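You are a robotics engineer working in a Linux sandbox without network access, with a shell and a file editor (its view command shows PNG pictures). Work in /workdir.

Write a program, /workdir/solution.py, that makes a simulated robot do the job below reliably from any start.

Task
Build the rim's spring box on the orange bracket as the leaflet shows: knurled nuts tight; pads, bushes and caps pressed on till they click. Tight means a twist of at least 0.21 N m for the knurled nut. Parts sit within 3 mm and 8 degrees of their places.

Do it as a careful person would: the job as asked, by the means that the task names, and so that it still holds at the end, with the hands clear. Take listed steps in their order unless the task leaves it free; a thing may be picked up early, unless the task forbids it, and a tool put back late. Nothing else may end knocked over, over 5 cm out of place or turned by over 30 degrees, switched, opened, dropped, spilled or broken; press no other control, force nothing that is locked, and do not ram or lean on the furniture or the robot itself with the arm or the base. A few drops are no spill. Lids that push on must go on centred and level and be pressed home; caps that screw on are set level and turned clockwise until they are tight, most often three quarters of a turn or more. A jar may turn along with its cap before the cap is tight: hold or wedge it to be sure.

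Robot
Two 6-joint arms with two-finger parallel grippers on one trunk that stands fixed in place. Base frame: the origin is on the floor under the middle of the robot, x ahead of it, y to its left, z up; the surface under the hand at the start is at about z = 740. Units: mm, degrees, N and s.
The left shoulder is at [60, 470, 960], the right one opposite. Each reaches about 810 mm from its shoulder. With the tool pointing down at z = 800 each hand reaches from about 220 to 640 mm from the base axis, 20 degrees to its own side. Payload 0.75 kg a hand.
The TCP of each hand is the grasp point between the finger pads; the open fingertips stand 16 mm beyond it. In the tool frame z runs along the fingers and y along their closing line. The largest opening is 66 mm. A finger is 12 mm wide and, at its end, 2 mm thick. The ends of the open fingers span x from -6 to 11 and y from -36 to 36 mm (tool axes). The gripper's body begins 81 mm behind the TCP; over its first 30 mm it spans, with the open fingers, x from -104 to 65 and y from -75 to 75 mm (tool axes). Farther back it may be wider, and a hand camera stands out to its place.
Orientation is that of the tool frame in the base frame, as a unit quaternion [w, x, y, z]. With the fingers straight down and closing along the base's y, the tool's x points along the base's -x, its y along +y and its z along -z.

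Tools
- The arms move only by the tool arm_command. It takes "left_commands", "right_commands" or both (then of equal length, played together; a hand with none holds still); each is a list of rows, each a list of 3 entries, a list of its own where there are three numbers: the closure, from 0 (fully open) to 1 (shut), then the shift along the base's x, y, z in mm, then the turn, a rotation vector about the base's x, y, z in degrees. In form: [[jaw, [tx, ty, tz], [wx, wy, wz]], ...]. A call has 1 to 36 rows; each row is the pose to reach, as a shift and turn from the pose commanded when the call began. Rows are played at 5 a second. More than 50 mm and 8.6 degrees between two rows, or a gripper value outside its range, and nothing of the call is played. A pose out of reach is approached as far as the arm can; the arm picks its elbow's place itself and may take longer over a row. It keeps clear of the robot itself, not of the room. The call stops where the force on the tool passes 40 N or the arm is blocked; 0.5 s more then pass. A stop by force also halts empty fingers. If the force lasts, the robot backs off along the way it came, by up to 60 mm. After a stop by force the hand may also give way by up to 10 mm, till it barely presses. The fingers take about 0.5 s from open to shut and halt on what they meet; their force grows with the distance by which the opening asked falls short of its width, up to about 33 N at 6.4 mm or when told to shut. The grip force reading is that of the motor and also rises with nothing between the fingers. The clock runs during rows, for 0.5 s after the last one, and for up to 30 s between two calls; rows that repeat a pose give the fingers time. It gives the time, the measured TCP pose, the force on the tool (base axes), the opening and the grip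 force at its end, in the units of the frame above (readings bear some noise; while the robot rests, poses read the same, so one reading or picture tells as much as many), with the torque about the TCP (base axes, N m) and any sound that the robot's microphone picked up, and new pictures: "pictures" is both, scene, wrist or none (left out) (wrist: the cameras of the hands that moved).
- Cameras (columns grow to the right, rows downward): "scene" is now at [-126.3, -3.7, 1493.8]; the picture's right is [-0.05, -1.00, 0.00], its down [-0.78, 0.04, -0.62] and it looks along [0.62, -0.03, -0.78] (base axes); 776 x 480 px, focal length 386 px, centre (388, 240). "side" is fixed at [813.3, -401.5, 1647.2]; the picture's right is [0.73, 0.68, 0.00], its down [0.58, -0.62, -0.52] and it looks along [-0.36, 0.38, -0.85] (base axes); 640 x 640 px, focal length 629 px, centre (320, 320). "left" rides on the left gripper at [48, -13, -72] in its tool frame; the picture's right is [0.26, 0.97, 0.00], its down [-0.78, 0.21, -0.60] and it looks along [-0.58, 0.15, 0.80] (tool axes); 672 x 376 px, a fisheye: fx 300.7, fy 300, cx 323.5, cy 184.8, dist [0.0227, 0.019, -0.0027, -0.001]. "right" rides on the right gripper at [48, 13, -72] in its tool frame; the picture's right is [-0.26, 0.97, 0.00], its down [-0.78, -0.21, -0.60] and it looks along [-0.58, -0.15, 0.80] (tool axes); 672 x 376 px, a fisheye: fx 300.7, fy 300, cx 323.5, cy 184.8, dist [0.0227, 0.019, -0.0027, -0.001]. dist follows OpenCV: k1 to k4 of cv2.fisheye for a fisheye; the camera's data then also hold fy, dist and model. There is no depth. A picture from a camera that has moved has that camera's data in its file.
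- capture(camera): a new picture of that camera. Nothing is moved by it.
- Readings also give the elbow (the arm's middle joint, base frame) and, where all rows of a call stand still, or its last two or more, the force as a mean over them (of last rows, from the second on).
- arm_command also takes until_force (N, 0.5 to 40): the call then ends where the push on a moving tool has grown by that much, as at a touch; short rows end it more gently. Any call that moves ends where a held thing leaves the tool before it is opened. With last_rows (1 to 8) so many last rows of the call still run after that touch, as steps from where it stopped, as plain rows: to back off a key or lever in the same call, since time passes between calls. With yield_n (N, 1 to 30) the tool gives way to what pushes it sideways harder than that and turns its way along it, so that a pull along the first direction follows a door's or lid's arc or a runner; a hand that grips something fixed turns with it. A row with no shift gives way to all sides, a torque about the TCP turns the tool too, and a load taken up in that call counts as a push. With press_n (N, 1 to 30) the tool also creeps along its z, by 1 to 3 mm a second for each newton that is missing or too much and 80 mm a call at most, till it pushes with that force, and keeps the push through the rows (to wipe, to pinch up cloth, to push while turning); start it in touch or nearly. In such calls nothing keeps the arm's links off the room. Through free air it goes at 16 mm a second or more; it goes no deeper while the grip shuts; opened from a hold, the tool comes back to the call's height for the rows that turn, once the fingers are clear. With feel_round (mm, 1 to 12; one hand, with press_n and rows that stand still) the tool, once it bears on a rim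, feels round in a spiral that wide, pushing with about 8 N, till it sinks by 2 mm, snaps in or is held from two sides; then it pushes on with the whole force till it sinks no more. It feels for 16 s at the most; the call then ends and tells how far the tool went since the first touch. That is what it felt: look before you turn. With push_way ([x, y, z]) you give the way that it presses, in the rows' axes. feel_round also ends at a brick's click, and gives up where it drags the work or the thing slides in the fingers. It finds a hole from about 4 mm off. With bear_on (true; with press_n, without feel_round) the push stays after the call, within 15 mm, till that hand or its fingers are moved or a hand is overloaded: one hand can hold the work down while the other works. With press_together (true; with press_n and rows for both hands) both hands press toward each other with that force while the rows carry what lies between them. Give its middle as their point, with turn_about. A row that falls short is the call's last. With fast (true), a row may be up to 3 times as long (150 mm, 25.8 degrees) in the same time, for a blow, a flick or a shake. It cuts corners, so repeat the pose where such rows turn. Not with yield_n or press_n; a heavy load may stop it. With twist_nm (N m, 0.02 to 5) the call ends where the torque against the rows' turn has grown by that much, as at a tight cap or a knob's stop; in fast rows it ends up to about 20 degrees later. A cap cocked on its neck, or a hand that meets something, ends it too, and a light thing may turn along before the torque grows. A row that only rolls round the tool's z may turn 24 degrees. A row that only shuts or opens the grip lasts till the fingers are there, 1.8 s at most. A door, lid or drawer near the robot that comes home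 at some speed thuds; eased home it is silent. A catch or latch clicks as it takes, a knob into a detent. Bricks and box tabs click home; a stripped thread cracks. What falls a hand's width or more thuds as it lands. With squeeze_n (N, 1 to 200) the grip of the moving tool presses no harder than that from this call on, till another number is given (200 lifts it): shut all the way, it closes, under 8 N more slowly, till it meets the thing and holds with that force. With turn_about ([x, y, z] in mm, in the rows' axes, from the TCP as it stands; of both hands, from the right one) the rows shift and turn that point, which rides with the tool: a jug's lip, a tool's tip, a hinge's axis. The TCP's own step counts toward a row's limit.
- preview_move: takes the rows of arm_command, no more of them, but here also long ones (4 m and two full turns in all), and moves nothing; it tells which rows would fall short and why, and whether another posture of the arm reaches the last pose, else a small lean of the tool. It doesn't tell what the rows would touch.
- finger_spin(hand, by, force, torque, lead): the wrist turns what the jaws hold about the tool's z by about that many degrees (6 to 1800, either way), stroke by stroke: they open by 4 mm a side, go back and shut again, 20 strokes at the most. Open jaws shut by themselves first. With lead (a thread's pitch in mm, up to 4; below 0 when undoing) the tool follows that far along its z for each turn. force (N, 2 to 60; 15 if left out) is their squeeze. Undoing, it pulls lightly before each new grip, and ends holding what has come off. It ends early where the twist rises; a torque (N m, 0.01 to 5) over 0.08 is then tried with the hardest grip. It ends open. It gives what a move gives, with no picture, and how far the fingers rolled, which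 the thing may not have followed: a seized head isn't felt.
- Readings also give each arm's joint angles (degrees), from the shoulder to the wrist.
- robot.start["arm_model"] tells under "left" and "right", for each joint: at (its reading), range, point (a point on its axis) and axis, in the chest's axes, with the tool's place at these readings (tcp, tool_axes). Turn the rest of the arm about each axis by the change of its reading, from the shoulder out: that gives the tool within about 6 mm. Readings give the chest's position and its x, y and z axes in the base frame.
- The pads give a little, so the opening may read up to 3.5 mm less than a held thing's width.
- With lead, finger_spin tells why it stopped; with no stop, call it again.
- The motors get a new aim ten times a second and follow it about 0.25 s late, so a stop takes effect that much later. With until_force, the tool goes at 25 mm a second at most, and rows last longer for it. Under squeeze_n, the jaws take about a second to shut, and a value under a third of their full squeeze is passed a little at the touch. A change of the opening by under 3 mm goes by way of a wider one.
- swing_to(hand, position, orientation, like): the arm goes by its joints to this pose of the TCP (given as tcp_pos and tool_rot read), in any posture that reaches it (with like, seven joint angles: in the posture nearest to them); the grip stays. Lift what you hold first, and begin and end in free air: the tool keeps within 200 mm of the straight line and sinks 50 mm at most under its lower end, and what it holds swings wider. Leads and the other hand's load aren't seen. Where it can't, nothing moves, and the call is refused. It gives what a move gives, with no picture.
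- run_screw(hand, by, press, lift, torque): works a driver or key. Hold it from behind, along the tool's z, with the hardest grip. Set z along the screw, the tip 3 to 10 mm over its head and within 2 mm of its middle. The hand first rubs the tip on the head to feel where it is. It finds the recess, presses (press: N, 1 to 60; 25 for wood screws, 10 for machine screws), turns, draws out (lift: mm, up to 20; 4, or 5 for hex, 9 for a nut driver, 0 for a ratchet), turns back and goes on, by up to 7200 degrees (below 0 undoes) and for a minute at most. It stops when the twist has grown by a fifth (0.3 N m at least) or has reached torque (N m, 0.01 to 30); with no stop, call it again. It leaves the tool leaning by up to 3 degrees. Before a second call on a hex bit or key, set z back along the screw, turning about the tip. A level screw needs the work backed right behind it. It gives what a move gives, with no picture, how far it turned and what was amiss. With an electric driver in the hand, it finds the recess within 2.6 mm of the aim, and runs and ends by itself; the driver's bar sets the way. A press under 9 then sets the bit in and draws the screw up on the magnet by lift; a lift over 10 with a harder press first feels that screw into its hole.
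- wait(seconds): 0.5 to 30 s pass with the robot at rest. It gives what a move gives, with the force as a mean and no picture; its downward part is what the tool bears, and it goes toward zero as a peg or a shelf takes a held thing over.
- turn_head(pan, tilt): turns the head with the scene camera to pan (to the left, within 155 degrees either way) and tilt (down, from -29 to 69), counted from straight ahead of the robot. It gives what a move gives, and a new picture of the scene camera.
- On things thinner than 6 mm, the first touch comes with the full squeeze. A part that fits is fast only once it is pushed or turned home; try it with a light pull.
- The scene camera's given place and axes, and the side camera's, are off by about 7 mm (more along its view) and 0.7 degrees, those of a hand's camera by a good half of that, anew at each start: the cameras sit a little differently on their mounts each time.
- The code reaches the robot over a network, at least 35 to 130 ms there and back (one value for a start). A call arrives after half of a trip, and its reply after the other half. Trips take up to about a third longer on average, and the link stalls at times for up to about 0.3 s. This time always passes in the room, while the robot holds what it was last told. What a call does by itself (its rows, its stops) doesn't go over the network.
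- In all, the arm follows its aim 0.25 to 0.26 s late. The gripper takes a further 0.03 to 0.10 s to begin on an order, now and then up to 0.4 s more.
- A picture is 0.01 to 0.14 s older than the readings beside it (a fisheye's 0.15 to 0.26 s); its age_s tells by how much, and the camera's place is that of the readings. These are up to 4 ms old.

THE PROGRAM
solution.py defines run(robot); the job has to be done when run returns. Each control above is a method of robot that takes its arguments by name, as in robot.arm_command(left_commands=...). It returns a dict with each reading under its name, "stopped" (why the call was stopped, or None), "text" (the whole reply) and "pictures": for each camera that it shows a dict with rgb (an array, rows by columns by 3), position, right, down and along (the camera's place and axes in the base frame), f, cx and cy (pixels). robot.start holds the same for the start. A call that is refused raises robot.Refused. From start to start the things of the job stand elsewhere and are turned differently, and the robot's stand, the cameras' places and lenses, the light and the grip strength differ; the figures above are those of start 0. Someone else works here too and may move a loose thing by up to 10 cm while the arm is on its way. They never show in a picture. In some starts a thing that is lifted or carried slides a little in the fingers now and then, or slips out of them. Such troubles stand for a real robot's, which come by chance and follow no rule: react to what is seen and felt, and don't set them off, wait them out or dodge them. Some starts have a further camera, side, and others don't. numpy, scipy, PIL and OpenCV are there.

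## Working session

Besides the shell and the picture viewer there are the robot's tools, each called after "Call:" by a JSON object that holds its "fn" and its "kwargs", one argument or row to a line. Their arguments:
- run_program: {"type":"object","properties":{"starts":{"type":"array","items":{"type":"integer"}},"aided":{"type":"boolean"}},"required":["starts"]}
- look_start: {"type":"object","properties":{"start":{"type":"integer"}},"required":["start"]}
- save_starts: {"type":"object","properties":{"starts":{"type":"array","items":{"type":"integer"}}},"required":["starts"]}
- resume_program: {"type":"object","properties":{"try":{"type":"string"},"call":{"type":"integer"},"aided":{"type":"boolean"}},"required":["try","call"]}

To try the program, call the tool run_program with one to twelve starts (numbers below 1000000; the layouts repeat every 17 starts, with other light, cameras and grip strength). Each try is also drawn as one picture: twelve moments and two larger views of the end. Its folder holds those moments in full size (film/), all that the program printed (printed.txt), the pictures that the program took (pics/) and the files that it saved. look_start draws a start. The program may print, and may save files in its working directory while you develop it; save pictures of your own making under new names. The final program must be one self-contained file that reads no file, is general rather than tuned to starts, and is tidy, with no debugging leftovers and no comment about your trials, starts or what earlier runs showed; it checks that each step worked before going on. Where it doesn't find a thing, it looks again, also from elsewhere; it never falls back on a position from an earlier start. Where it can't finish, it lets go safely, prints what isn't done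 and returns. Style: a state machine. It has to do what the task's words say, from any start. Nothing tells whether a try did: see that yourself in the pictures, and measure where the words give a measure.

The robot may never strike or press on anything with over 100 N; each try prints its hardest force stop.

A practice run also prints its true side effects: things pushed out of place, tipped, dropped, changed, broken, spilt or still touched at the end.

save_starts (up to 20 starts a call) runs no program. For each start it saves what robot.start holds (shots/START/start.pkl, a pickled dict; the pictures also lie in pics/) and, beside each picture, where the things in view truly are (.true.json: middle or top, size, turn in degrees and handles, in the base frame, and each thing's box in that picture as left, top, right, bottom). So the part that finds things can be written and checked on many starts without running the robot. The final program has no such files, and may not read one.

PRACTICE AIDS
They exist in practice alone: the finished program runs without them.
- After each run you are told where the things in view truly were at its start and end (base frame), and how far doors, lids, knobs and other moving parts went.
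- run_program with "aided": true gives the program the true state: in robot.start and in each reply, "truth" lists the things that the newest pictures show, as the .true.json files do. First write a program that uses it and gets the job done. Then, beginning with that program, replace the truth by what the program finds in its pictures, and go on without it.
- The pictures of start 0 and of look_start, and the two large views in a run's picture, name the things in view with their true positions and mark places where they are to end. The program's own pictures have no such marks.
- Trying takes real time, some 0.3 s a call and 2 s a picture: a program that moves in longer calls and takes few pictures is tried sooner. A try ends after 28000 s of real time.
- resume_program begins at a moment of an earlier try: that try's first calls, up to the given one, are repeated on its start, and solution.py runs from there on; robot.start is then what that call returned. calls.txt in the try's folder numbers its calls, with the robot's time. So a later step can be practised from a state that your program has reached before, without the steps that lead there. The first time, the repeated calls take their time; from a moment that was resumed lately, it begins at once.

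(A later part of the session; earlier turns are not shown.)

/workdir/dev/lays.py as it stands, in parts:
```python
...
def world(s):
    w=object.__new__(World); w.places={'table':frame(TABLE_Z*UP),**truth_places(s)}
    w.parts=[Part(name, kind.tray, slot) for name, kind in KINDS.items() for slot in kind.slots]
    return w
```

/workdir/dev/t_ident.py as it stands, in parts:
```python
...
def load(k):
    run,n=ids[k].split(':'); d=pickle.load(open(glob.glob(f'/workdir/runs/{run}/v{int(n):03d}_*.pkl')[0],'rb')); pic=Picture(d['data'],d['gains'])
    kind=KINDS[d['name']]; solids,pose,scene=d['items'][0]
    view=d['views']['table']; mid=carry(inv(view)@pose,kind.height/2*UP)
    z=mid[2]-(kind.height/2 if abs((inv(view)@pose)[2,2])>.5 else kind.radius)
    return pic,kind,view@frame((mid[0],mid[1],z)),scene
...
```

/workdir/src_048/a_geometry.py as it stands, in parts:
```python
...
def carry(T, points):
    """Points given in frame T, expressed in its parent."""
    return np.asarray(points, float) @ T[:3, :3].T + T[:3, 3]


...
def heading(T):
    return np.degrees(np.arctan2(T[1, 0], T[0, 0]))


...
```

```bash
cd /workdir; cat src/b_vision.py src/c_kit.py
```

```text
from a_geometry import *  #dev

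# ----------------------------------------------------------------------------
# Pictures
# ----------------------------------------------------------------------------

def ramp(value, low, high):
    return np.clip((value - low) / (high - low), 0, 1)


def grey_gains(rgb):
    """Channel gains that make the picture's prevailing grey neutral."""
    pixels = rgb[::3, ::3].reshape(-1, 3).astype(float)
    pixels = pixels[(pixels.mean(1) > 70) & (pixels.max(1) < 245)]
    tint = pixels / pixels.mean(1, keepdims=True)
    middle = np.median(tint, 0)
    for width in (0.15, 0.08):
        middle = np.median(tint[np.abs(tint - middle).max(1) < width], 0)
    return 1 / middle


class Picture:
    """A picture with its lens and the camera's pose as the robot tells it."""

    def __init__(self, data, gains):
        self.data = data
        self.gains = gains  #dev
        self.rgb = cv2.GaussianBlur(data['rgb'].astype(np.float32), (0, 0), 0.7) * np.float32(gains)
        self.rgb *= np.clip(120 / max(np.percentile(self.rgb[::4, ::4].mean(2), 75), 1), 0.65, 1.4)
        self.height, self.width = self.rgb.shape[:2]
        axes = Rotation.from_matrix(np.c_[data['right'], data['down'], data['along']])
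        self.told = frame(data['position'], axes.as_matrix())
        self.fisheye = data.get('model') == 'fisheye'
        self.focal = np.array([data['f'], data.get('fy', data['f'])])
        self.centre = np.array([data['cx'], data['cy']]) - 0.5
        self.maps = {}

    def project(self, points):
        """Pixels of points in the camera's frame."""
        points = np.asarray(points, float)
        if not self.fisheye:
            return points[..., :2] / np.maximum(points[..., 2:], 1e-3) * self.focal + self.centre
        aside = np.maximum(np.linalg.norm(points[..., :2], axis=-1, keepdims=True), 1e-9)
        angle = np.minimum(np.arctan2(aside, points[..., 2:]), 1.5)
        bent = angle * np.polyval(np.r_[self.data['dist'][::-1], 1], angle ** 2)
        return points[..., :2] * (bent / aside) * self.focal + self.centre

    def shows(self, pixels, margin=3):
        inside = ((pixels > margin) & (pixels < np.array([self.width, self.height]) - 1 - margin)).all(-1)
        if self.fisheye:
            inside &= np.linalg.norm(pixels - self.centre, axis=-1) < 1.08 * self.focal[0]
        return inside

    def likeness(self, paint):
        """How much each pixel looks like a paint, from 0 to 1."""
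        if paint not in self.maps:
            r, g, b = np.moveaxis(self.rgb, -1, 0)
            total = r + g + b + 20
            self.maps[paint] = np.float32(PAINTS[paint]((r - g) / total, (g - b) / total, total / 3))
        return self.maps[paint]


# Each paint as a function of warmth (red over green), yellowness (green over blue) and brightness.
PAINTS = {
    'orange': lambda w, y, v: ramp(w, 0.13, 0.25) * ramp(y, 0.0, 0.05),
    'red': lambda w, y, v: ramp(w, 0.18, 0.32) * ramp(y, 0.09, 0.04),
    'blue': lambda w, y, v: ramp(y, -0.05, -0.13),
    'wood': lambda w, y, v: ramp(y, 0.04, 0.10) * ramp(w, 0.22, 0.16) * ramp(w, 0.0, 0.04),
    'brass': lambda w, y, v: ramp(y - w, 0.07, 0.14),
    'olive': lambda w, y, v: ramp(y, 0.05, 0.11) * ramp(w, 0.24, 0.15),
    'steel': lambda w, y, v: ramp(w + y, 0.14, 0.03) * ramp(v, 40, 70) * ramp(y, -0.14, -0.07),
    'white': lambda w, y, v: ramp(np.abs(w) + np.abs(y), 0.14, 0.05) * (0.7 * ramp(v, 35, 65) + 0.3 * ramp(v, 90, 170)),
    'black': lambda w, y, v: ramp(v, 90, 60) * ramp(np.abs(w) + np.abs(y), 0.22, 0.12),
    'finger': lambda w, y, v: ramp(v, 100, 55),
}
# These take on the colours round them, so their edges count whatever the colour.
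SHINY = ('steel', 'brass', 'white')


def sample(image, pixels):
    pixels = np.float32(pixels)
    values = cv2.remap(image, pixels[..., 0], pixels[..., 1], cv2.INTER_LINEAR, borderMode=cv2.BORDER_REPLICATE)
    return values.reshape(pixels.shape[:-1] + image.shape[2:])


# ----------------------------------------------------------------------------
# Fitting a model's edges to a picture
# ----------------------------------------------------------------------------

class Edges:
    """The edge points of a model that a camera should see, with what hides them taken out."""

    def __init__(self, picture, solids, pose, hiders=(), step=2.0):
        eye = inv(pose)[:3, 3]
        rows, paints, holes = [], [], []
        for solid in solids:
            part = solid.outline(carry(inv(solid.pose), eye), step)
            R = solid.pose[:3, :3]
            rows.append(np.c_[carry(solid.pose, part[:, :3]), part[:, 3:6] @ R.T, part[:, 6:9] @ R.T, part[:, 9]])
            paints += [solid.paint] * len(part)
            holes += [isinstance(solid, Hole) and solid.paint in SHINY] * len(part)
        rows, paints = np.vstack(rows), np.array(paints)
        everything = list(solids) + placed(hiders, inv(pose))
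        sight = rows[:, :3] - eye
        distance = np.linalg.norm(sight, axis=1)
        across = unit(np.cross(rows[:, 3:6], sight))
        across *= np.sign((across * rows[:, 6:9]).sum(1) + 1e-9)[:, None]
        shown = first_hit(everything, eye, unit(sight))[0] > distance - 1.4
        shown &= picture.shows(picture.project(carry(pose, rows[:, :3])))
        depth, index = first_hit(everything, eye, unit(unit(sight) + 0.008 * across))
        behind = np.where(np.isfinite(depth), np.array([s.paint for s in everything])[index], '')
        shown &= (behind != 'finger') | ~np.isin(paints, ('black', 'finger'))
        self.points, self.tangents, self.across = rows[shown, :3], rows[shown, 3:6], across[shown]
        self.paints, self.holes = paints[shown], np.array(holes)[shown]
        self.bold = (behind != paints)[shown] & (rows[shown, 9] > 0)

    def in_picture(self, picture, pose):
        """Pixel of each point, and the outward normal there."""
        pixels = picture.project(carry(pose, self.points))
        along = unit(picture.project(carry(pose, self.points + 0.1 * self.tangents)) - pixels)
        normals = np.c_[-along[:, 1], along[:, 0]]
        outward = picture.project(carry(pose, self.points + 0.1 * self.across)) - pixels
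        return pixels, normals * np.sign((normals * outward).sum(1) + 1e-12)[:, None]

    def paint_along(self, picture, pixels):
        values = np.zeros(pixels.shape[:-1], np.float32)
        for paint in set(self.paints):
            mine = self.paints == paint
            values[mine] = sample(picture.likeness(paint), pixels[mine])
        return values

    def match(self, picture, pose, reach):
        """Look across each point for the picture's edge: its pixel, the normal and a weight."""
        pixels, normals = self.in_picture(picture, pose)
        offsets = np.arange(-reach - 2, reach + 3)
        line = pixels[:, None] + offsets[:, None] * normals[:, None]
        aside = np.c_[normals[:, 1], -normals[:, 0]][:, None]
        colour = sum(sample(picture.rgb, line + k * aside) for k in (-1, 0, 1)) / 3
        paint = self.paint_along(picture, line)
        slope = np.linalg.norm(colour[:, 2:] - colour[:, :-2], axis=2)
        before, here, after = slope[:, :-2], slope[:, 1:-1], slope[:, 2:]
        inner, outer = paint[:, :-4], paint[:, 4:]
        vague = np.isin(self.paints, SHINY)[:, None] * (0.15 if reach <= 6 else 0.05)
        fitting = np.where(self.bold[:, None], np.maximum(inner - outer, 0) + 0.12 * inner + vague,
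                           (0.4 * np.minimum(inner, outer) + vague) * (reach <= 4 + 2 * self.holes)[:, None])
        score = fitting * here / (here + 25) * ((here >= before) & (here > after) & (here > 5))
        score *= picture.shows(line[:, 2:-2], 1)
        best = np.argmax(score * np.exp(-0.5 * (offsets[2:-2] / reach) ** 2), 1)
        pick = np.arange(len(best)), best
        bend = np.minimum(before[pick] - 2 * here[pick] + after[pick], -1e-3)
        found = offsets[2:-2][best] + np.clip(0.5 * (before[pick] - after[pick]) / bend, -0.5, 0.5)
        return pixels + found[:, None] * normals, normals, score[pick] * (1 + 3 * self.holes)


class Fit:
    """Pose of a model in the camera's frame, refined from a guess on the picture's edges.

    slack is the guess's uncertainty along and about the model's own axes. share tells how
    much of the outline was found again, and cover how much of it has the right paint inside.
    """

    def __init__(self, picture, solids, guess, slack, hiders=(), reaches=(12, 7, 4, 3), step=2.0, start=None):
        self.pose, self.share, self.cover, self.count = guess if start is None else start, 0.0, 0.0, 0
        slack = np.maximum(np.asarray(slack, float), 1e-3)
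        state = untwist(inv(guess) @ self.pose)
        for reach in reaches:
            edges = Edges(picture, solids, self.pose, hiders, step)
            if edges.bold.sum() < 8:
                return
            targets, normals, weights = edges.match(picture, self.pose, reach)

            def misses(v):
                return ((picture.project(carry(guess @ twist(v), edges.points)) - targets) * normals).sum(1)

            for width in (reach, reach / 2, reach / 3, reach / 4):
                miss = misses(state)
                slopes = np.transpose([(misses(state + 0.01 * e) - miss) / 0.01 for e in np.eye(6)])
                trust = 0.5 * weights / (1 + (miss / max(width, 0.7)) ** 2) ** 2
                normal = slopes.T @ (trust[:, None] * slopes) + np.diag(slack ** -2)
                state -= np.linalg.solve(normal, slopes.T @ (trust * miss) + state / slack ** 2)
            self.pose = guess @ twist(state)
        agreed = (np.abs(misses(state)) < 1.5) & (weights > 0.04)
        self.count = int((agreed & edges.bold).sum())
        self.share = self.count / edges.bold.sum()
        pixels, normals = edges.in_picture(picture, self.pose)
        self.cover = float(edges.paint_along(picture, pixels - 3.5 * normals)[edges.bold].mean())


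def best_guess(picture, solids, guess, moves, hiders=(), step=4.0, gap=3.0):
    """Of some moves of a model (in its own frame), the one whose outline best parts paint from ground."""
    edges = Edges(picture, solids, guess, hiders, step)
    if edges.bold.sum() < 8:
        return guess, 0.0
    _, normals = edges.in_picture(picture, guess)
    poses = guess @ np.asarray(moves)
    points = np.einsum('mij,nj->nmi', poses[:, :3, :3], edges.points) + poses[:, :3, 3]
    pixels = picture.project(points)
    contrast = sum(edges.paint_along(picture, pixels - k * gap * normals[:, None])
                   - edges.paint_along(picture, pixels + k * gap * normals[:, None]) for k in (1, 2)) / 2
    step = np.linalg.norm(sample(picture.rgb, pixels - gap * normals[:, None])
                          - sample(picture.rgb, pixels + gap * normals[:, None]), axis=-1)
    contrast += 0.6 * np.isin(edges.paints, SHINY)[:, None] * step / (step + 25)
    scores = (contrast * picture.shows(pixels))[edges.bold].mean(0)
    return poses[np.argmax(scores)], float(scores.max())


def evidence(picture, solids, pose, hiders):
    """By how many mm a model's edges that show in the picture, inner ones too, exceed those that do not."""
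    edges = Edges(picture, solids, pose, hiders, 1.0)
    if not len(edges.points):
        return 0.0
    pixels, normals = edges.in_picture(picture, pose)
    colour = sample(picture.rgb, pixels[:, None] + np.arange(-2, 3)[:, None] * normals[:, None])
    slope = np.linalg.norm(colour[:, 2:] - colour[:, :-2], axis=2).max(1)
    return float(((slope - 12) / (slope + 12)).sum())
from b_vision import *  #dev

# ----------------------------------------------------------------------------
# The robot's shape
# ----------------------------------------------------------------------------

TABLE_Z = 740.0
SHOULDERS = {'left': np.array([60.0, 470.0, 960.0]), 'right': np.array([60.0, -470.0, 960.0])}
ARM_LENGTH = 606.0
HAND_LENGTH = 199.7
FULL_OPENING = 66.0
TIP = np.array([4.3, 0.0, 16.0])
TIP_ON_AXIS = np.array([0.0, 0.0, 16.0])
TIP_CORNER = np.array([-0.7, 0.0, 16.0])
ROOM = [box('table', (170, 1200), (-900, 900), (TABLE_Z - 50, TABLE_Z)),
        box('table', (-200, 192), (-700, 700), (TABLE_Z, TABLE_Z + 84))]
HAND_BULK = box('finger', (-120, 90), (-100, 100), (-300, 40))


def finger_corners(gap):
    """Corners of each finger's wedge and of its root, in the tool's frame."""
    wedge = ([(x, out, 16) for x in (-0.7, 9.3) for out in (0, 1.7)]
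             + [(x, out, -32) for x in (-18, 18.8) for out in (0, 18)])
    root = [(x, out, z) for x in (-20, 20) for out, z in ((0, -32), (26, -32), (38, -44), (38, -70), (0, -70))]
    return [np.array([(x, side * (gap / 2 + 0.1 + 0.1 * (16 - z) + out), z) for x, out, z in piece])
            for piece in (wedge, root) for side in (1, -1)]


def fingers(gap):
    """The two wedges, then the two roots."""
    return [Hull('finger', corners) for corners in finger_corners(gap)]


@lru_cache
def gripper_points(side, gap):
    """Points all over the gripper, to check what it would touch."""
    def lattice(*spans):
        axes = [np.linspace(a, b, 2 + int((b - a) / 9)) for a, b in spans]
        return np.stack(np.meshgrid(*axes), -1).reshape(-1, 3)

    lens = -14 if side == 'left' else 14
    points = [lattice((-30, 30), (-75, 75), (-81, -81)), lattice((-104, -30), (-23, 23), (-81, -81)),
              lattice((38, 66), (lens - 13, lens + 13), (-80, -67))]
    for corners in finger_corners(gap):
        first, second = np.triu_indices(len(corners), 1)
        points += [corners] + [corners[first] * t + corners[second] * (1 - t) for t in (0.25, 0.5, 0.75)]
    return np.vstack(points)


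def pointing(roll, lean=0.0):
    """Tool axes: fingers down, leaning the way that the camera looks, then turned about the vertical."""
    return rot(z=roll) @ rot(y=180 - lean)


def tool_at(place, R, point=TIP):
    """The tool's pose that has one of its points, by default the middle of the fingertips, at a place."""
    return frame(np.asarray(place, float) - R @ point, R)


def stretch(side, T):
    """Distance from the shoulder to the wrist."""
    return length(T[:3, 3] - HAND_LENGTH * T[:3, 2] - SHOULDERS[side])


def outward(side, point):
    """Heading from the shoulder to a point."""
    away = np.asarray(point)[:2] - SHOULDERS[side][:2]
    return np.degrees(np.arctan2(away[1], away[0]))


# ----------------------------------------------------------------------------
# The kit's shapes. Each thing's frame has x away from the robot, y to the left and z up,
# with its origin under its middle; the rocker shares the bracket's x and y.
# ----------------------------------------------------------------------------

STUD_TOP = 108.0
STUDS = [(22.0, 28.0), (22.0, -28.0)]
PEGS = [(58.0, 30.0), (58.0, -30.0)]
CORNER_HOLES = [(45.0, 74.0), (45.0, -74.0)]
HINGE = np.array([-50.0, 0.0, 31.6])
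ROCKER_SEAT = 20.0
CUP_RIM = 5.5
FIN = np.array([-14.7, 0.0, 12.0])
TO_LEFT, TO_RIGHT = rot(x=-90), rot(x=90)
LABEL = box('white', (-63.5, -37), (-89, -57), (0, 4))


def bracket_solids():
    solids = [box('orange', (-78, 78), (-92, 92), (0, 4)), box('orange', (-53.2, -47.2), (-50, 50), (4, 20))]
    for side, way in ((1, TO_LEFT), (-1, TO_RIGHT)):
        solids += [box('orange', (-70, -30.2), (50 * side, 54 * side), (4, 47.2)),
                   Hole('orange', 5.7, 54, frame(HINGE, way)), Hole('orange', 5.7, -50, frame(HINGE, way))]
    solids += [Hole('orange', 7.1, 4, frame((x, y, 0))) for x, y in CORNER_HOLES]
    solids += [Round('steel', 4.8, 6, STUD_TOP - 0.8, frame((x, y, 0))) for x, y in STUDS]
    return solids + [Round('steel', 3.4, 4, 11.6, frame((x, y, 0))) for x, y in PEGS]


def rocker_solids():
    axis = HINGE - ROCKER_SEAT * UP
    return ([box('orange', (-59.5, 70), (-48, 48), (0, 4)), box('orange', (-16.7, -12.7), (-30, 30), (4, 28)),
             Round('orange', 9, -48, 48, frame(axis, TO_LEFT))]
            + [Hole('orange', 6, 48, frame(axis, way)) for way in (TO_LEFT, TO_RIGHT)]
            + [Hole('orange', 5.8, 4, frame((x, y, 0))) for x, y in STUDS])


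SITE_SHAPES = {
    'bracket': bracket_solids(),
    'rocker': [],
    'table': [],
    'right tray': [box('wood', (-76.7, 76.7), (-104, 104), (0, 12)), box('wood', (-5, 4), (2, 99), (12, 20))],
    'left tray': [box('wood', (-51.7, 51.7), (-104, 104), (0, 12))],
    'rack': [box('wood', (-20, 20), (-86, 146), (0, 12)), box('wood', (-12, 12), (113, 127), (12, 24.5))]
            + [box('wood', (-13, 13), (y - 4, y + 4), (12, 27)) for y in (-29.5, 40.3)],
}


class Kind:
    """A sort of part: its shape, its places on a tray, and the ways to hold it.

    Round parts lie along their own z. A hold is the tool's pose in the part's frame, and comes
    with a cost; width is what the fingers close on. A twin looks the same from both ends, and
    face is what shows of a part that sits on a stud.
    """

    def __init__(self, solids, width, holds, tray, slots, twin=False, face=None):
        self.solids, self.width, self.holds = solids, width, holds
        self.tray, self.slots, self.twin, self.face = tray, slots, twin, face or solids
        self.paint = solids[0].paint
        self.is_round = isinstance(solids[0], Round)
        self.turns = np.array([frame(R=rot(z=turn)) for turn in range(0, 360 if self.is_round else 1, 6)])
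        corners = corners_of(solids)
        self.radius, self.height = np.linalg.norm(corners[:, :2], axis=1).max(), corners[:, 2].max()

    def rests(self, step):
        """The ways that it can come to rest over the origin of a level face: standing, then lying."""
        long, flat = self.height > 6 * self.radius, self.height < self.radius / 2
        standing = [frame(), frame(self.height * UP, rot(x=180))][:0 if long else 1 if self.twin else 2]
        lying = frame((0, 0, self.radius - 2 * long), rot(y=90 + 1.8 * long)) @ frame(-self.height / 2 * UP)
        turns = range(90, 270 if self.twin else 450, step)
        return standing + [frame(R=rot(z=turn)) @ lying for turn in turns if not flat]

    def tumbling_holds(self):
        """Holds round its middle from every side, 15 degrees apart."""
        return [tool_at(self.height / 2 * UP, pointing(0, lean), TIP - 3.5 * UP) for lean in range(0, 360, 15)]


def from_above(height, cost=0.0):
    """Holds of a standing part, with the fingertips so high over its lower end."""
    return [(tool_at((0, 0, height), pointing(0, lean)), cost + 0.1 * lean) for lean in range(0, 41, 5)]


def upright(x, ys, z=12.0):
    return [frame((x, y, z)) for y in ys]


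def chamfered(paint, radius, height, drop):
    """A cylinder whose top edge is cut off."""
    return [Round(paint, radius, 0, height - drop), Round(paint, radius - 2, height - 0.1, height)]


def bore(paint, radius):
    """The mouth of a hole in a part's lower end."""
    return Hole(paint, radius, 0, frame(R=rot(x=180)))


FIN_HOLDS = [(tool_at(FIN, rot(y=-cant) @ pointing(-90), TIP_ON_AXIS), 1.8 * cant)
             for cant in range(0, 31, 2)]
PIN_SHANK_HOLDS = [(tool_at((5, 0, 60), rot(y=90 - lean)), 0.1 * lean) for lean in (0, 10, 20)]
CAP_END_HOLDS = [(tool_at((0, -1, 8.5), rot(x=90 + askew)), 0.6 * abs(askew))
                 for askew in (0, 6, -6, 12, -12, 18, -18, 24, -24)]
CAP_SIDE_HOLDS = [(tool_at((-4, 0, 11), rot(y=-90 - 28)), 0)]

KINDS = {
    'bush': Kind([Round('white', 6.8, 0, 4), Round('white', 12, 4, 14, bevel=1.0),
                  Hole('white', 4.8, 14), bore('white', 4.8)],
                 24, from_above(8), 'left tray', upright(-26, (-75, -25))),
    'pad': Kind(chamfered('black', 11, 16, 3) + [bore('black', 3.8)],
                22, from_above(8), 'left tray', upright(-26, (25, 75))),
    'rocker': Kind(rocker_solids(), 4, FIN_HOLDS, 'rocker', [frame()]),
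    'pin': Kind([Round('steel', 9, 0, 10.5, bevel=0.8), Round('steel', 5, 10.5, 135.5, bevel=1.2)],
                10, PIN_SHANK_HOLDS, 'rack', [frame((0, -68, 30), TO_LEFT)]),
    'pin cap': Kind(chamfered('blue', 9, 17, 2) + [bore('blue', 5.4)],
                    18, CAP_SIDE_HOLDS, 'rack', [frame((0, 111.5, 30), TO_LEFT)]),
    'cup': Kind([Round('black', 16, 0, 9.7, mouth=14), Hole('black', 14.2, 9.7),
                 Hole('black', 6, 2.5), bore('black', 6)],
                32, from_above(3), 'left tray', upright(26, (-25, 25))),
    'spring': Kind([Round('black', 12.4, 0, 41.5)],
                   25, from_above(20), 'right tray', upright(53.3, (75, 25)), twin=True),
    'keeper': Kind([Round('brass', 8, 0, 5), Round('brass', 13.5, 5, 13, bevel=2.0),
                    Hole('brass', 5.3, 13), bore('brass', 5.3)],
                   28, from_above(5), 'right tray', upright(53.3, (-25, -75)),
                   face=[Round('olive', 13.8, 11, 13, bevel=1.0), Hole('olive', 5.3, 13)]),
    'washer': Kind([Round('steel', 11.8, 0, 2), Hole('steel', 5.3, 2)],
                   24, from_above(-2.5) + from_above(0.5, 45)[:4], 'right tray', upright(-0.5, (75, 25), 20.0), twin=True),
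    'nut': Kind([Round('steel', 13.8, 0, 12, bevel=0.6), Hole('steel', 5.2, 12), bore('steel', 5.2)],
                28, from_above(4), 'right tray', upright(-0.5, (-25, -75)), twin=True,
                face=[Round('steel', 13.6, 10.5, 12), Hole('steel', 5.2, 12)]),
    'thread cap': Kind(chamfered('red', 8, 15, 2) + [bore('red', 5.0)],
                       16, from_above(5), 'right tray', upright(-52.3, (25, -25))),
}
```

```bash
cd /workdir; cat dev/t_pin.py; echo ------; cat dev/t_ident.py; echo -----; cat dev/t_tip.py; echo ----; cat dev/t_body.py | head -50; cat src/a_geometry.py | sed -n 1,70p
```

```text
import sys,glob,pickle,re; sys.path.insert(0,'/workdir/src')
from e_world import *
import e_world
e_world.log=lambda *a:None; e_world.keep=lambda *a,**k:None
for run in sorted(glob.glob('/workdir/runs/04[78]*')):
    L=open(run+'/log.txt').read().split('\n')
    for i,l in enumerate(L):
        if 'INSPECT pin [' in l:
            v=re.search(r'v\d+_part',L[i-1])[0]; d=pickle.load(open(f'{run}/{v}.pkl','rb'))
            a=float(re.search(r'part \[([^]]*)\]',L[i-1])[1].split()[2]); b=float(re.search(r'pin \[([^]]*)\]',l)[1].split()[2])
            if abs(a-b)<5: continue
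            pic=Picture(d['data'],d['gains']); solids,pose,hiders=d['items'][0]
            out=[]
            for c in np.linspace(-82.25,-4.75,6):
                g=d['guess']@frame((c+43.5)*UP)
                found,fit=find_part(pic,KINDS['pin'].solids,frame(),g,hiders,(1.5,1.5,7.75,0,0,0),(0.7,0.7,7.75,1,1,1))
                z=(inv(d['guess'])@found)[2,3]-43.5
                out.append((fit.share,z,fit.cover,fit.count,evidence(pic,solids,found,hiders)))
            out.sort(reverse=True)
            print(run[-8:],v[:4],'was',b,l.split(']')[2][:11],'|',' | '.join('%.0f s%.2f c%.2f n%d e%.0f'%(z,s,c,n,e) for s,z,c,n,e in out[:3]))
------
import sys,glob,pickle,re; sys.path.insert(0,'/workdir/src')
from e_world import *
import e_world
e_world.log=lambda *a:None; e_world.keep=lambda *a,**k:None
ids=open('/tmp/ids').read().split()
open('/workdir/dev/ident_ids.txt','w').write('\n'.join(ids))
lab={}
for k in [0,1,9,23,36,37,38,39,42,43,44,45,46,49,58,63,71]: lab[k]='U'
for k in [59,60,68]: lab[k]='D'
for k in [*range(2,9),*range(10,17),*range(24,30),34,35,50,51,52,53,54,55,64,65,66,67]: lab[k]='C'
for k in [*range(17,23),30,31,32,33,40,41,56,57,61,62,69,70,47,48]: lab[k]='O'
def load(k):
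    run,n=ids[k].split(':'); d=pickle.load(open(glob.glob(f'/workdir/runs/{run}/v{int(n):03d}_*.pkl')[0],'rb')); pic=Picture(d['data'],d['gains'])
    kind=KINDS[d['name']]; solids,pose,scene=d['items'][0]
    view=d['views']['table']; mid=carry(inv(view)@pose,kind.height/2*UP)
    z=mid[2]-(kind.height/2 if abs((inv(view)@pose)[2,2])>.5 else kind.radius)
    return pic,kind,view@frame((mid[0],mid[1],z)),scene
def cls(foot,pose):
    a=(inv(foot)@pose)[:3,2]
    if abs(a[2])>.5: return 'U' if a[2]>0 else 'D'
    return 'C' if pose[:3,2]@pose[:3,3]<0 else 'O'
def hyps(picture,kind,foot,scene):
    sight_line = np.linspace(0, 1, 30)[:, None] * foot[:3, 3]
    hiders = [solid for solid in scene if clearance([solid], sight_line) < 25 + kind.height / 2]
    along = max(kind.height / 2 - kind.radius, 0) + 7.5
    tries=[]
    for rest in kind.rests(15):
        lying = abs(rest[2, 2]) < 0.5
        level = frame(R=rot(z=np.degrees(np.arctan2(rest[1, 2], rest[0, 2])) * lying))
        solids = placed(kind.solids, inv(level) @ rest)
        moves = [frame((x, y, 0)) for x in np.linspace(-along, along, 7) for y in np.linspace(-7.5, 7.5, 7)]
        pose, score = best_guess(picture, solids, foot @ level, moves, hiders, step=2.5, gap=2.0)
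        tries.append((score + (not lying), solids, pose, inv(level) @ rest))
    out=[]
    for _, solids, pose, rest in sorted(tries, key=lambda one: -one[0])[:10]:
        fit = Fit(picture, solids, pose, (4, 4, 1.5, 0.3, 0.3, 8), hiders, reaches=(5, 4, 3, 3), step=1.0)
        proof = evidence(picture, solids, fit.pose, hiders) / (2 * np.pi * kind.radius + 2 * kind.height)
        out.append(dict(c=cls(foot,fit.pose@rest),share=fit.share,cover=fit.cover,count=fit.count,proof=proof,pose=fit.pose@rest))
    return out,hiders
if __name__=='__main__':
    R={}
    for k in range(len(ids)):
        pic,kind,foot,scene=load(k); out,hiders=hyps(pic,kind,foot,scene); R[k]=(out,hiders)
        best={}
        for o in out:
            o['s']=o['share']*min(o['cover']+.4,1)*min(o['count']/30,1)+.3*o['proof']
            if o['c'] not in best or o['s']>best[o['c']]['s']: best[o['c']]=o
        top=max(best,key=lambda c:best[c]['s'])
        print(k,lab[k],top,'  ' if top==lab[k] else 'XX',' '.join('%s %.2f(s%.2f p%.2f)'%(c,best[c]['s'],best[c]['share'],best[c]['proof']) for c in 'UDCO' if c in best))
    pickle.dump(R,open('/tmp/hyps.pkl','wb'))
-----
import sys,glob,pickle,re; sys.path.insert(0,'/workdir/src')
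from e_world import *
import e_world
e_world.log=lambda *a:None; e_world.keep=lambda *a,**k:None
for run in sorted(glob.glob('/workdir/runs/048*')):
    L=open(run+'/log.txt').read().split('\n'); on=False; after=False
    for i,l in enumerate(L):
        if '====' in l: on=l.endswith('FIT washer')
        if on and '] dip' in l: after=True
        if on and after and '  part' in l:
            after=False
            v=re.search(r'v\d+_part',l)[0]; d=pickle.load(open(f'{run}/{v}.pkl','rb'))
            pic=Picture(d['data'],d['gains']); solids,pose,hiders=d['items'][0]
            out=[]
            for a in (-30,-15,0,15,30):
                g=d['guess']@d['pivot']@frame(R=rot(y=a))@inv(d['pivot'])
                found,fit=find_part(pic,KINDS['washer'].solids,d['pivot'],g,hiders,(3,0,1.5,0,0,0),(2,0.2,1,0.3,8,0.3))
                t=untwist(inv(d['guess']@d['pivot'])@found@d['pivot'])
                out.append((round(fit.share,2),round(t[4]),round(t[0],1),round(t[2],1)))
            print(run[-8:],v[:4],re.search(r'share [\d.]+',l)[0],[tuple(map(float,o)) for o in sorted(out,reverse=True)[:3]])
----
import sys,glob,pickle,re; sys.path.insert(0,'/workdir/src')
from i_machine import *
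def nums(s): return np.array([float(x) for x in s.split()])
for run in sorted(glob.glob('/workdir/runs/04[78]*')):
    f=run+'/ck_5.pkl'
    try: m=pickle.load(open(f,'rb'))
    except Exception as e: continue
    ch=m.job.hands['right'].chain; on=False; pts=[]; bad=[]; flag=False
    for l in open(run+'/log.txt'):
        if 'CKPT 5 ' in l: on=True
        if 'CKPT 6 ' in l: break
        if "robot's body" in l: flag=True
        k=re.search(r'#(\d+)\].*play \d+ cmd \[([^]]*)\] q \[([^]]*)\]',l)
        if on and k:
            c,q=nums(k[2]),nums(k[3]); T=ch.pose(c)
            if flag: bad.append((k[1],T[:3,3].round().tolist(),ch.pose(q)[:3,3].round().tolist(),rotvec(T[:3,:3]@pointing(90).T).round().tolist())); flag=False
            elif T[2,3]<830 and T[0,3]<300 and -250<T[1,3]<-50 and c[0]>40: pts.append((T[0,3].round(),T[1,3].round(),T[2,3].round(),k[1],rotvec(T[:3,:3]@pointing(90).T).round().tolist()))
    print(run[-12:],m.world.places['bracket'][:2,3].round(),[float(v) if not isinstance(v,(str,list)) else v for v in min(pts)] if pts else None,bad)
import re
from enum import Enum
from functools import lru_cache

import cv2
import numpy as np
from scipy.linalg import block_diag
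from scipy.spatial import ConvexHull
from scipy.spatial.transform import Rotation
import sys; sys.path.insert(0, '/workdir/dev')  #dev
from hooks import log, keep, LINK, TRUTH, ckpt, restore, said, truth  #dev

# ----------------------------------------------------------------------------
# Frames (4 x 4 matrices, mm and degrees)
# ----------------------------------------------------------------------------

UP = np.array([0.0, 0.0, 1.0])


def rot(x=0.0, y=0.0, z=0.0):
    """Rotation matrix of a rotation vector."""
    return Rotation.from_rotvec([x, y, z], degrees=True).as_matrix()


def rotvec(R):
    return Rotation.from_matrix(R).as_rotvec(degrees=True)


def frame(p=(0, 0, 0), R=None):
    T = np.eye(4)
    T[:3, 3] = p
    if R is not None:
        T[:3, :3] = R
    return T


def inv(T):
    return frame(-T[:3, :3].T @ T[:3, 3], T[:3, :3].T)


def carry(T, points):
    """Points given in frame T, expressed in its parent."""
    return np.asarray(points, float) @ T[:3, :3].T + T[:3, 3]


def shifted(T, d):
    """T moved along its parent's axes."""
    return frame(T[:3, 3] + d, T[:3, :3])


def twist(v):
    """Frame of a shift v[:3] and a turn v[3:]."""
    return frame(v[:3], rot(*v[3:]))


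def untwist(T):
    return np.r_[T[:3, 3], rotvec(T[:3, :3])]


def offset_of(goal, T):
    """The shift and turn, in the parent's axes, that take T to goal."""
    return np.r_[goal[:3, 3] - T[:3, 3], rotvec(goal[:3, :3] @ T[:3, :3].T)]


def between(a, b, share):
    step = offset_of(b, a) * share
    return frame(a[:3, 3] + step[:3], rot(*step[3:]) @ a[:3, :3])


def heading(T):
```

```bash
cd /workdir; grep -rh "body" runs/04[5-8]*/*/log.txt 2>/dev/null | head; ls runs | tail -30; cat S L
```

```text
045_start7
045_start9
046_start13
046_start14
046_start2
046_start4
047_start18
047_start19
047_start20
047_start21
047_start22
047_start23
047_start24
047_start25
047_start27
047_start28
047_start30
047_start31
048_start102
048_start104
048_start105
048_start107
048_start108
048_start110
048_start111
048_start112
048_start114
048_start116
048_start117
048_start118
#!/bin/bash
# S run : one-line summary of each start
for d in $(ls -d /workdir/runs/$1*|sort -V); do echo "$(basename $d) steps=$(grep -E 'CKPT [0-9]+ ' $d/log.txt|tail -1|awk '{print $(NF-2)}') $(grep -E 'TROUBLE|Error|DOUBTS' $d/log.txt | sed 's/^\[ *\([0-9]*\)[.0-9]* #\([0-9]*\)\]/#\2/; s/TROUBLE //; s/; the commanded.*//; s/stopped: stopped in row//' | cut -c1-${W:-95} | head -${N:-6} | tr '\n' '|')"; done
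#!/bin/bash
# L run [from-pattern] [grep -v pattern]
f=$(ls -d /workdir/runs/$1*|head -1)/log.txt
sed -n "/${2:-.}/,\$p" $f | sed 's/ spread \[[^]]*\]//; s/  */ /g; s/\[ /[/g; s/ \]/]/g; s/^\[[0-9.]* #\([0-9]*\)\]/\1/' | grep -Ev "${3:-NOTHING}|^ *File|^ *~|^ *\^" | cut -c1-${W:-150}
```

```bash
cd /workdir; grep -H "robot's body" runs/04[5-8]*/log.txt | cut -c1-330; python3 dev/t_body.py; ./S 048; ./S 047
```

```text
runs/047_start25/log.txt:[ 639.8 #373] SAID right hand out of reach, approached as far as the arm can: row 7 (row 7: the arm would meet the robot's body; short by 4.0 mm and 0.0 degrees)
runs/048_start111/log.txt:[ 500.8 #288] SAID right hand out of reach, approached as far as the arm can: row 15 (row 15: the arm would meet the robot's body; short by 29.0 mm and 0.0 degrees)
runs/048_start111/log.txt:[ 518.0 #296] SAID right hand out of reach, approached as far as the arm can: row 24 (row 24: the arm would meet the robot's body; short by 13.0 mm and 0.0 degrees)
runs/048_start111/log.txt:[ 609.1 #345] SAID right hand out of reach, approached as far as the arm can: row 3 (row 3: the arm would meet the robot's body; short by 13.0 mm and 1.0 degrees)
runs/048_start111/log.txt:[ 659.4 #371] SAID right hand out of reach, approached as far as the arm can: row 13 (row 13: the arm would meet the robot's body; short by 4.0 mm and 0.0 degrees)
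/047_start18 [318. -10.] [256.0, -140.0, 792.0, '263', [10.0, -0.0, 0.0]] []
/047_start19 [317.  -9.] [258.0, -142.0, 789.0, '223', [9.0, 1.0, 2.0]] []
/047_start20 [315.  -8.] [260.0, -138.0, 792.0, '249', [11.0, 1.0, 0.0]] []
/047_start21 [319. -19.] [260.0, -157.0, 789.0, '284', [10.0, 0.0, -0.0]] []
/047_start22 [318.  -8.] [267.0, -146.0, 787.0, '277', [7.0, 3.0, 3.0]] []
/047_start23 [316. -11.] [254.0, -185.0, 793.0, '268', [24.0, -1.0, 4.0]] []
/047_start24 [317.  -9.] [282.0, -174.0, 794.0, '316', [25.0, -2.0, -1.0]] []
/047_start25 [314. -16.] [244.0, -73.0, 780.0, '321', [26.0, -3.0, 6.0]] [('373', [246.0, -138.0, 771.0], [251.0, -148.0, 780.0], [24.0, -4.0, 5.0])]
/047_start27 [315.  -5.] [258.0, -135.0, 794.0, '268', [11.0, -1.0, 1.0]] []
/047_start28 [319.  -8.] [289.0, -150.0, 799.0, '271', [12.0, 1.0, 2.0]] []
/047_start30 [318. -10.] [256.0, -188.0, 767.0, '347', [22.0, -2.0, 1.0]] []
/047_start31 [318. -12.] [290.0, -153.0, 796.0, '274', [12.0, 0.0, 2.0]] []
048_start102 [317.  -8.] [272.0, -165.0, 794.0, '275', [24.0, 0.0, 0.0]] []
048_start104 [317. -10.] [246.0, -157.0, 789.0, '273', [9.0, 1.0, 3.0]] []
048_start105 [316.  -7.] [260.0, -194.0, 794.0, '289', [24.0, 1.0, -1.0]] []
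048_start107 [318. -10.] [250.0, -143.0, 787.0, '274', [8.0, 2.0, 2.0]] []
048_start108 [316. -10.] [261.0, -73.0, 779.0, '257', [1.0, -4.0, 3.0]] []
048_start110 [318. -10.] [269.0, -153.0, 791.0, '305', [10.0, -5.0, 8.0]] []
048_start111 [315. -15.] [225.0, -156.0, 767.0, '376', [22.0, -0.0, 2.0]] [('288', [230.0, -139.0, 782.0], [229.0, -142.0, 818.0], [7.0, -2.0, 1.0]), ('296', [233.0, -134.0, 796.0], [232.0, -135.0, 809.0], [7.0, -1.0, -0.0]), ('345', [230.0, -140.0, 805.0], [236.0, -154.0, 801.0], [24.0, -2.0, 2.0]), ('371', [232.0, -141.0, 792.0], [237.0, -135.0, 800.0], [23.0, -0.0, 1.0])]
048_start112 [311.  -1.] [252.0, -170.0, 771.0, '320', [23.0, -1.0, -0.0]] []
048_start114 [315.  -9.] [260.0, -133.0, 793.0, '254', [10.0, 0.0, -0.0]] []
048_start116 [318. -11.] [259.0, -187.0, 794.0, '314', [23.0, 2.0, 1.0]] []
048_start117 [319.  -2.] [268.0, -183.0, 794.0, '286', [23.0, 1.0, 3.0]] []
048_start118 [318.  -7.] [273.0, -146.0, 799.0, '265', [2.0, -2.0, 1.0]] []
048_start102 steps=19 #554 CHECK DOUBTS keeper 2.4890947430951087|
048_start104 steps=19 #953 the thread cap is not where it was|#1005 the left hand has come down on something|
048_start105 steps=19 #811 the right arm was stopped in row 9 (right hand): the held thing left the tool|
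048_start107 steps=19 #212 the rocker is not where it was|#390 the left tray is not where it was|#511 CHECK DOUBTS spring 6.317831797948429|
048_start108 steps=19 #510 CHECK DOUBTS spring 5.725810706188582|
048_start110 steps=16 #355 the pin is not on its seat|#543 CHECK DOUBTS spring 3.243788420341957|#697 CHECK DOUBTS keeper 9.551678361547687|#942 the right arm was stopped in row 11 (right hand): the held thing left the tool|#958 the nut is not where it was|#1000 the nut is not where it was|
048_start111 steps=19 #288 the right arm does not reach|#296 the right arm does not reach|#320 the bracket is not where it was|#345 the right arm does not reach|#647 CHECK DOUBTS keeper 2.5691070821389417|
048_start112 steps=19 
048_start114 steps=19 #475 CHECK DOUBTS spring 6.034272188995686|#491 CHECK DOUBTS spring 6.626403784984603|#501 CHECK DOUBTS spring 5.982963295363135|#550 CHECK DOUBTS spring 6.975833519495183|#694 the washer is not on its seat|#749 the bracket is not where it was|
048_start116 steps=19 #104 the bush is not where it was|
048_start117 steps=19 #480 CHECK DOUBTS spring 3.965921217143375|#527 CHECK DOUBTS spring 6.29222660711369|#540 CHECK DOUBTS spring 6.91227375206654|
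048_start118 steps=19 #54 the bush is not where it was|#536 CHECK DOUBTS spring 4.848355110793051|#834 the right arm was stopped in row 9 (right hand): the held thing left the tool|
047_start18 steps=19 #560 CHECK DOUBTS keeper 4.435553013171017|#979 the thread cap is not where it was|
047_start19 steps=19 #370 the cup is not where it was|
047_start20 steps=19 #647 the nut is not where it was|
047_start21 steps=19 #214 the rocker is not where it was|#515 the spring is not on its seat|#611 CHECK DOUBTS keeper 8.5736230961583|
047_start22 steps=19 #504 CHECK DOUBTS spring 3.2723846208997998|#552 CHECK DOUBTS spring 4.613902311974016|#571 the right arm was stopped in row 10 (right hand): the held thing left the tool|#592 the keeper is not where it was|#611 the keeper is not where it was|#633 the keeper is not where it was|
047_start23 steps=19 #592 the washer is not on its seat|#612 the washer is not on its seat|#682 the bracket is not where it was|#736 the washer is nowhere to be seen|#754 CHECK DOUBTS washer None|
047_start24 steps=19 #127 the bush is not where it was|#504 CHECK DOUBTS spring 6.055202148478884|#517 CHECK DOUBTS spring 5.293569278130917|#531 CHECK DOUBTS spring 3.6608285913886505|#587 CHECK DOUBTS spring 4.77009353426817|#600 CHECK DOUBTS spring 7.237919311040201|
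047_start25 steps=5 #297 the right arm was stopped in row 3 (right hand): the held thing left the tool|#329 the pin is not on its seat|#360 the pin is not on its seat|#373 the right arm does not reach|#418 the pin is not where it was|#449 the right arm was stopped in row 1 (right hand): the force on the tool passed its limit at|
047_start27 steps=19 #489 CHECK DOUBTS spring 3.6798303979306297|#503 CHECK DOUBTS spring 6.070446738064305|#568 CHECK DOUBTS spring 5.301821812666731|
047_start28 steps=19 #208 the left arm was stopped in row 9 (left hand): the held thing left the tool|#386 the pin cap does not click|#423 the pin does not go home|#505 the pin cap does not click|
047_start30 steps=19 #605 CHECK DOUBTS spring 5.5|
047_start31 steps=17 #68 the bush is not where it was|#556 CHECK DOUBTS spring 5.159676527955355|#1027 the thread cap does not click|#1083 the thread cap does not click|#1265 the thread cap does not click|#1312 the left arm was stopped in row 8 (left hand): the force on the tool passed its limit at |
```

```bash
cd /workdir; cat > dev/t_body2.py <<'E'
import sys,glob,pickle,re; sys.path.insert(0,'/workdir/src')
from i_machine import *
for run in sorted(glob.glob('/workdir/runs/04[78]*')):
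    out=[]
    for k in (4,5,6,7):
        try: m=pickle.load(open(run+f'/ck_{k}.pkl','rb'))
        except Exception as e: out.append(None); continue
        b=m.job.hands['right'].bearings.get('bracket')
        out.append((carry(b.place,HINGE+(0,-100,0))[:2].round().tolist(),round(heading(b.place))) if b and b.known else None)
    print(run[-12:],m.world.places['bracket'][:2,3].round(),out)
E
python3 dev/t_body2.py; sed -n 1,80p dev/hooks.py
```

```text
/047_start18 [318. -10.] [None, ([260.0, -105.0], 1), ([260.0, -106.0], 1), ([258.0, -103.0], 0)]
/047_start19 [317.  -9.] [None, ([262.0, -108.0], 2), ([265.0, -110.0], 3), ([264.0, -109.0], 2)]
/047_start20 [315.  -8.] [None, ([265.0, -104.0], 1), ([265.0, -103.0], 0), ([265.0, -102.0], 0)]
/047_start21 [319. -19.] [None, ([264.0, -121.0], 2), ([266.0, -118.0], 2), ([266.0, -118.0], 2)]
/047_start22 [318.  -8.] [None, ([268.0, -111.0], 3), ([273.0, -111.0], 3), ([271.0, -107.0], 3)]
/047_start23 [316. -11.] [None, ([260.0, -121.0], 0), ([256.0, -118.0], 0), ([255.0, -114.0], 0)]
/047_start24 [317.  -9.] [None, ([288.0, -116.0], 0), ([288.0, -115.0], 1), ([287.0, -114.0], 0)]
/047_start25 [314. -16.] [None, ([251.0, -122.0], 3), None, None]
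/047_start27 [315.  -5.] [None, ([261.0, -102.0], 1), ([262.0, -100.0], 0), ([261.0, -98.0], 0)]
/047_start28 [307. -12.] [None, ([291.0, -114.0], 3), None, None]
/047_start30 [318. -10.] [None, ([260.0, -125.0], 1), ([259.0, -120.0], 1), ([258.0, -119.0], 1)]
/047_start31 [318. -12.] [None, ([292.0, -119.0], 2), ([296.0, -120.0], 2), ([296.0, -119.0], 2)]
048_start102 [317.  -8.] [None, ([281.0, -98.0], 0), ([279.0, -99.0], 0), ([279.0, -98.0], -1)]
048_start104 [317. -10.] [None, ([251.0, -120.0], 2), ([249.0, -119.0], 1), ([249.0, -118.0], 1)]
048_start105 [316.  -7.] [None, ([264.0, -129.0], 2), ([263.0, -130.0], 1), ([262.0, -129.0], 1)]
048_start107 [318.  -8.] [None, ([251.0, -107.0], 3), ([253.0, -104.0], 2), None]
048_start108 [316. -10.] [None, ([266.0, -112.0], 1), ([263.0, -110.0], 1), ([261.0, -106.0], 1)]
048_start110 [318. -10.] [None, ([270.0, -120.0], 7), ([274.0, -116.0], 8), ([275.0, -115.0], 8)]
048_start111 [315. -15.] [None, ([234.0, -104.0], -1), ([236.0, -101.0], -1), ([234.0, -99.0], 0)]
048_start112 [312.   5.] [None, ([257.0, -107.0], 1), ([258.0, -103.0], 0), None]
048_start114 [315.  -9.] [None, ([262.0, -99.0], 2), ([263.0, -99.0], 2), ([263.0, -97.0], 1)]
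048_start116 [318. -11.] [None, ([262.0, -117.0], 1), ([263.0, -117.0], 1), ([262.0, -114.0], 0)]
048_start117 [319.  -2.] [None, ([273.0, -116.0], 1), ([272.0, -116.0], 1), ([272.0, -116.0], 1)]
048_start118 [318.  -5.] [None, ([276.0, -108.0], 1), ([276.0, -107.0], 1), None]
"""dev-only logging"""
import pickle, numpy as np, time
np.set_printoptions(precision=1,suppress=True,linewidth=220)
N=[0]; LINK=[None]; TRUTH=[None]
def log(*a):
    t=LINK[0].latest['time'] if LINK[0] else 0
    with open('log.txt','a') as f: print(f'[{t:6.1f} #{LINK[0].calls if LINK[0] else 0}]',*a,file=f)
def keep(tag,picture,items,**more):
    N[0]+=1
    name=f'v{N[0]:03d}_{tag.replace(" ","_")}'
    pickle.dump(dict(data=picture.data,gains=picture.gains,items=items,truth=TRUTH[0],**more),open(name+'.pkl','wb'))
    return name
def ckpt(m,tag):
    l=m.job.link; r,l.robot=l.robot,None; full=l.latest; l.latest={k:v for k,v in full.items() if k!='pictures'}
    pickle.dump(m,open(f'ck_{tag}.pkl','wb')); l.robot,l.latest=r,full
    log('CKPT',tag,'call',l.calls)
def restore(robot,run,tag):
    import glob
    m=pickle.load(open(sorted(glob.glob(f"/workdir/runs/{run}*/ck_{tag}.pkl"),key=len)[0],'rb')); m.job.link.robot=robot; LINK[0]=m.job.link
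    import c_kit
    for p in m.world.parts: p.kind=c_kit.KINDS[p.name]
    return m
def said(r):
    return ' | '.join(l for l in r['text'].split('\n') if not l.startswith(('left_','right_','chest','head ','time','left joints','right joints','stops so far')))

NAMES={'bush':'bush','pad':'pad','rocker':'rocker','pin':'hinge pin','pin cap':'pin cap','cup':'cup','spring':'spring','keeper':'keeper','washer':'washer','nut':'nut','thread cap':'thread cap'}
def truth(name):
    t=TRUTH[0]
    if not t: return ''
    if isinstance(t,dict): t=t.get('things',t)
    try: return 'TRUE '+' '.join(str([round(v,1) for v in x['centre']])+('T%d'%x['tilt'] if x.get('tilt',0)>6 else '') for x in t if x['name'].endswith(name)).replace(', ',',')
    except Exception as e: return 'TRUE? '+str(t)[:300]
```

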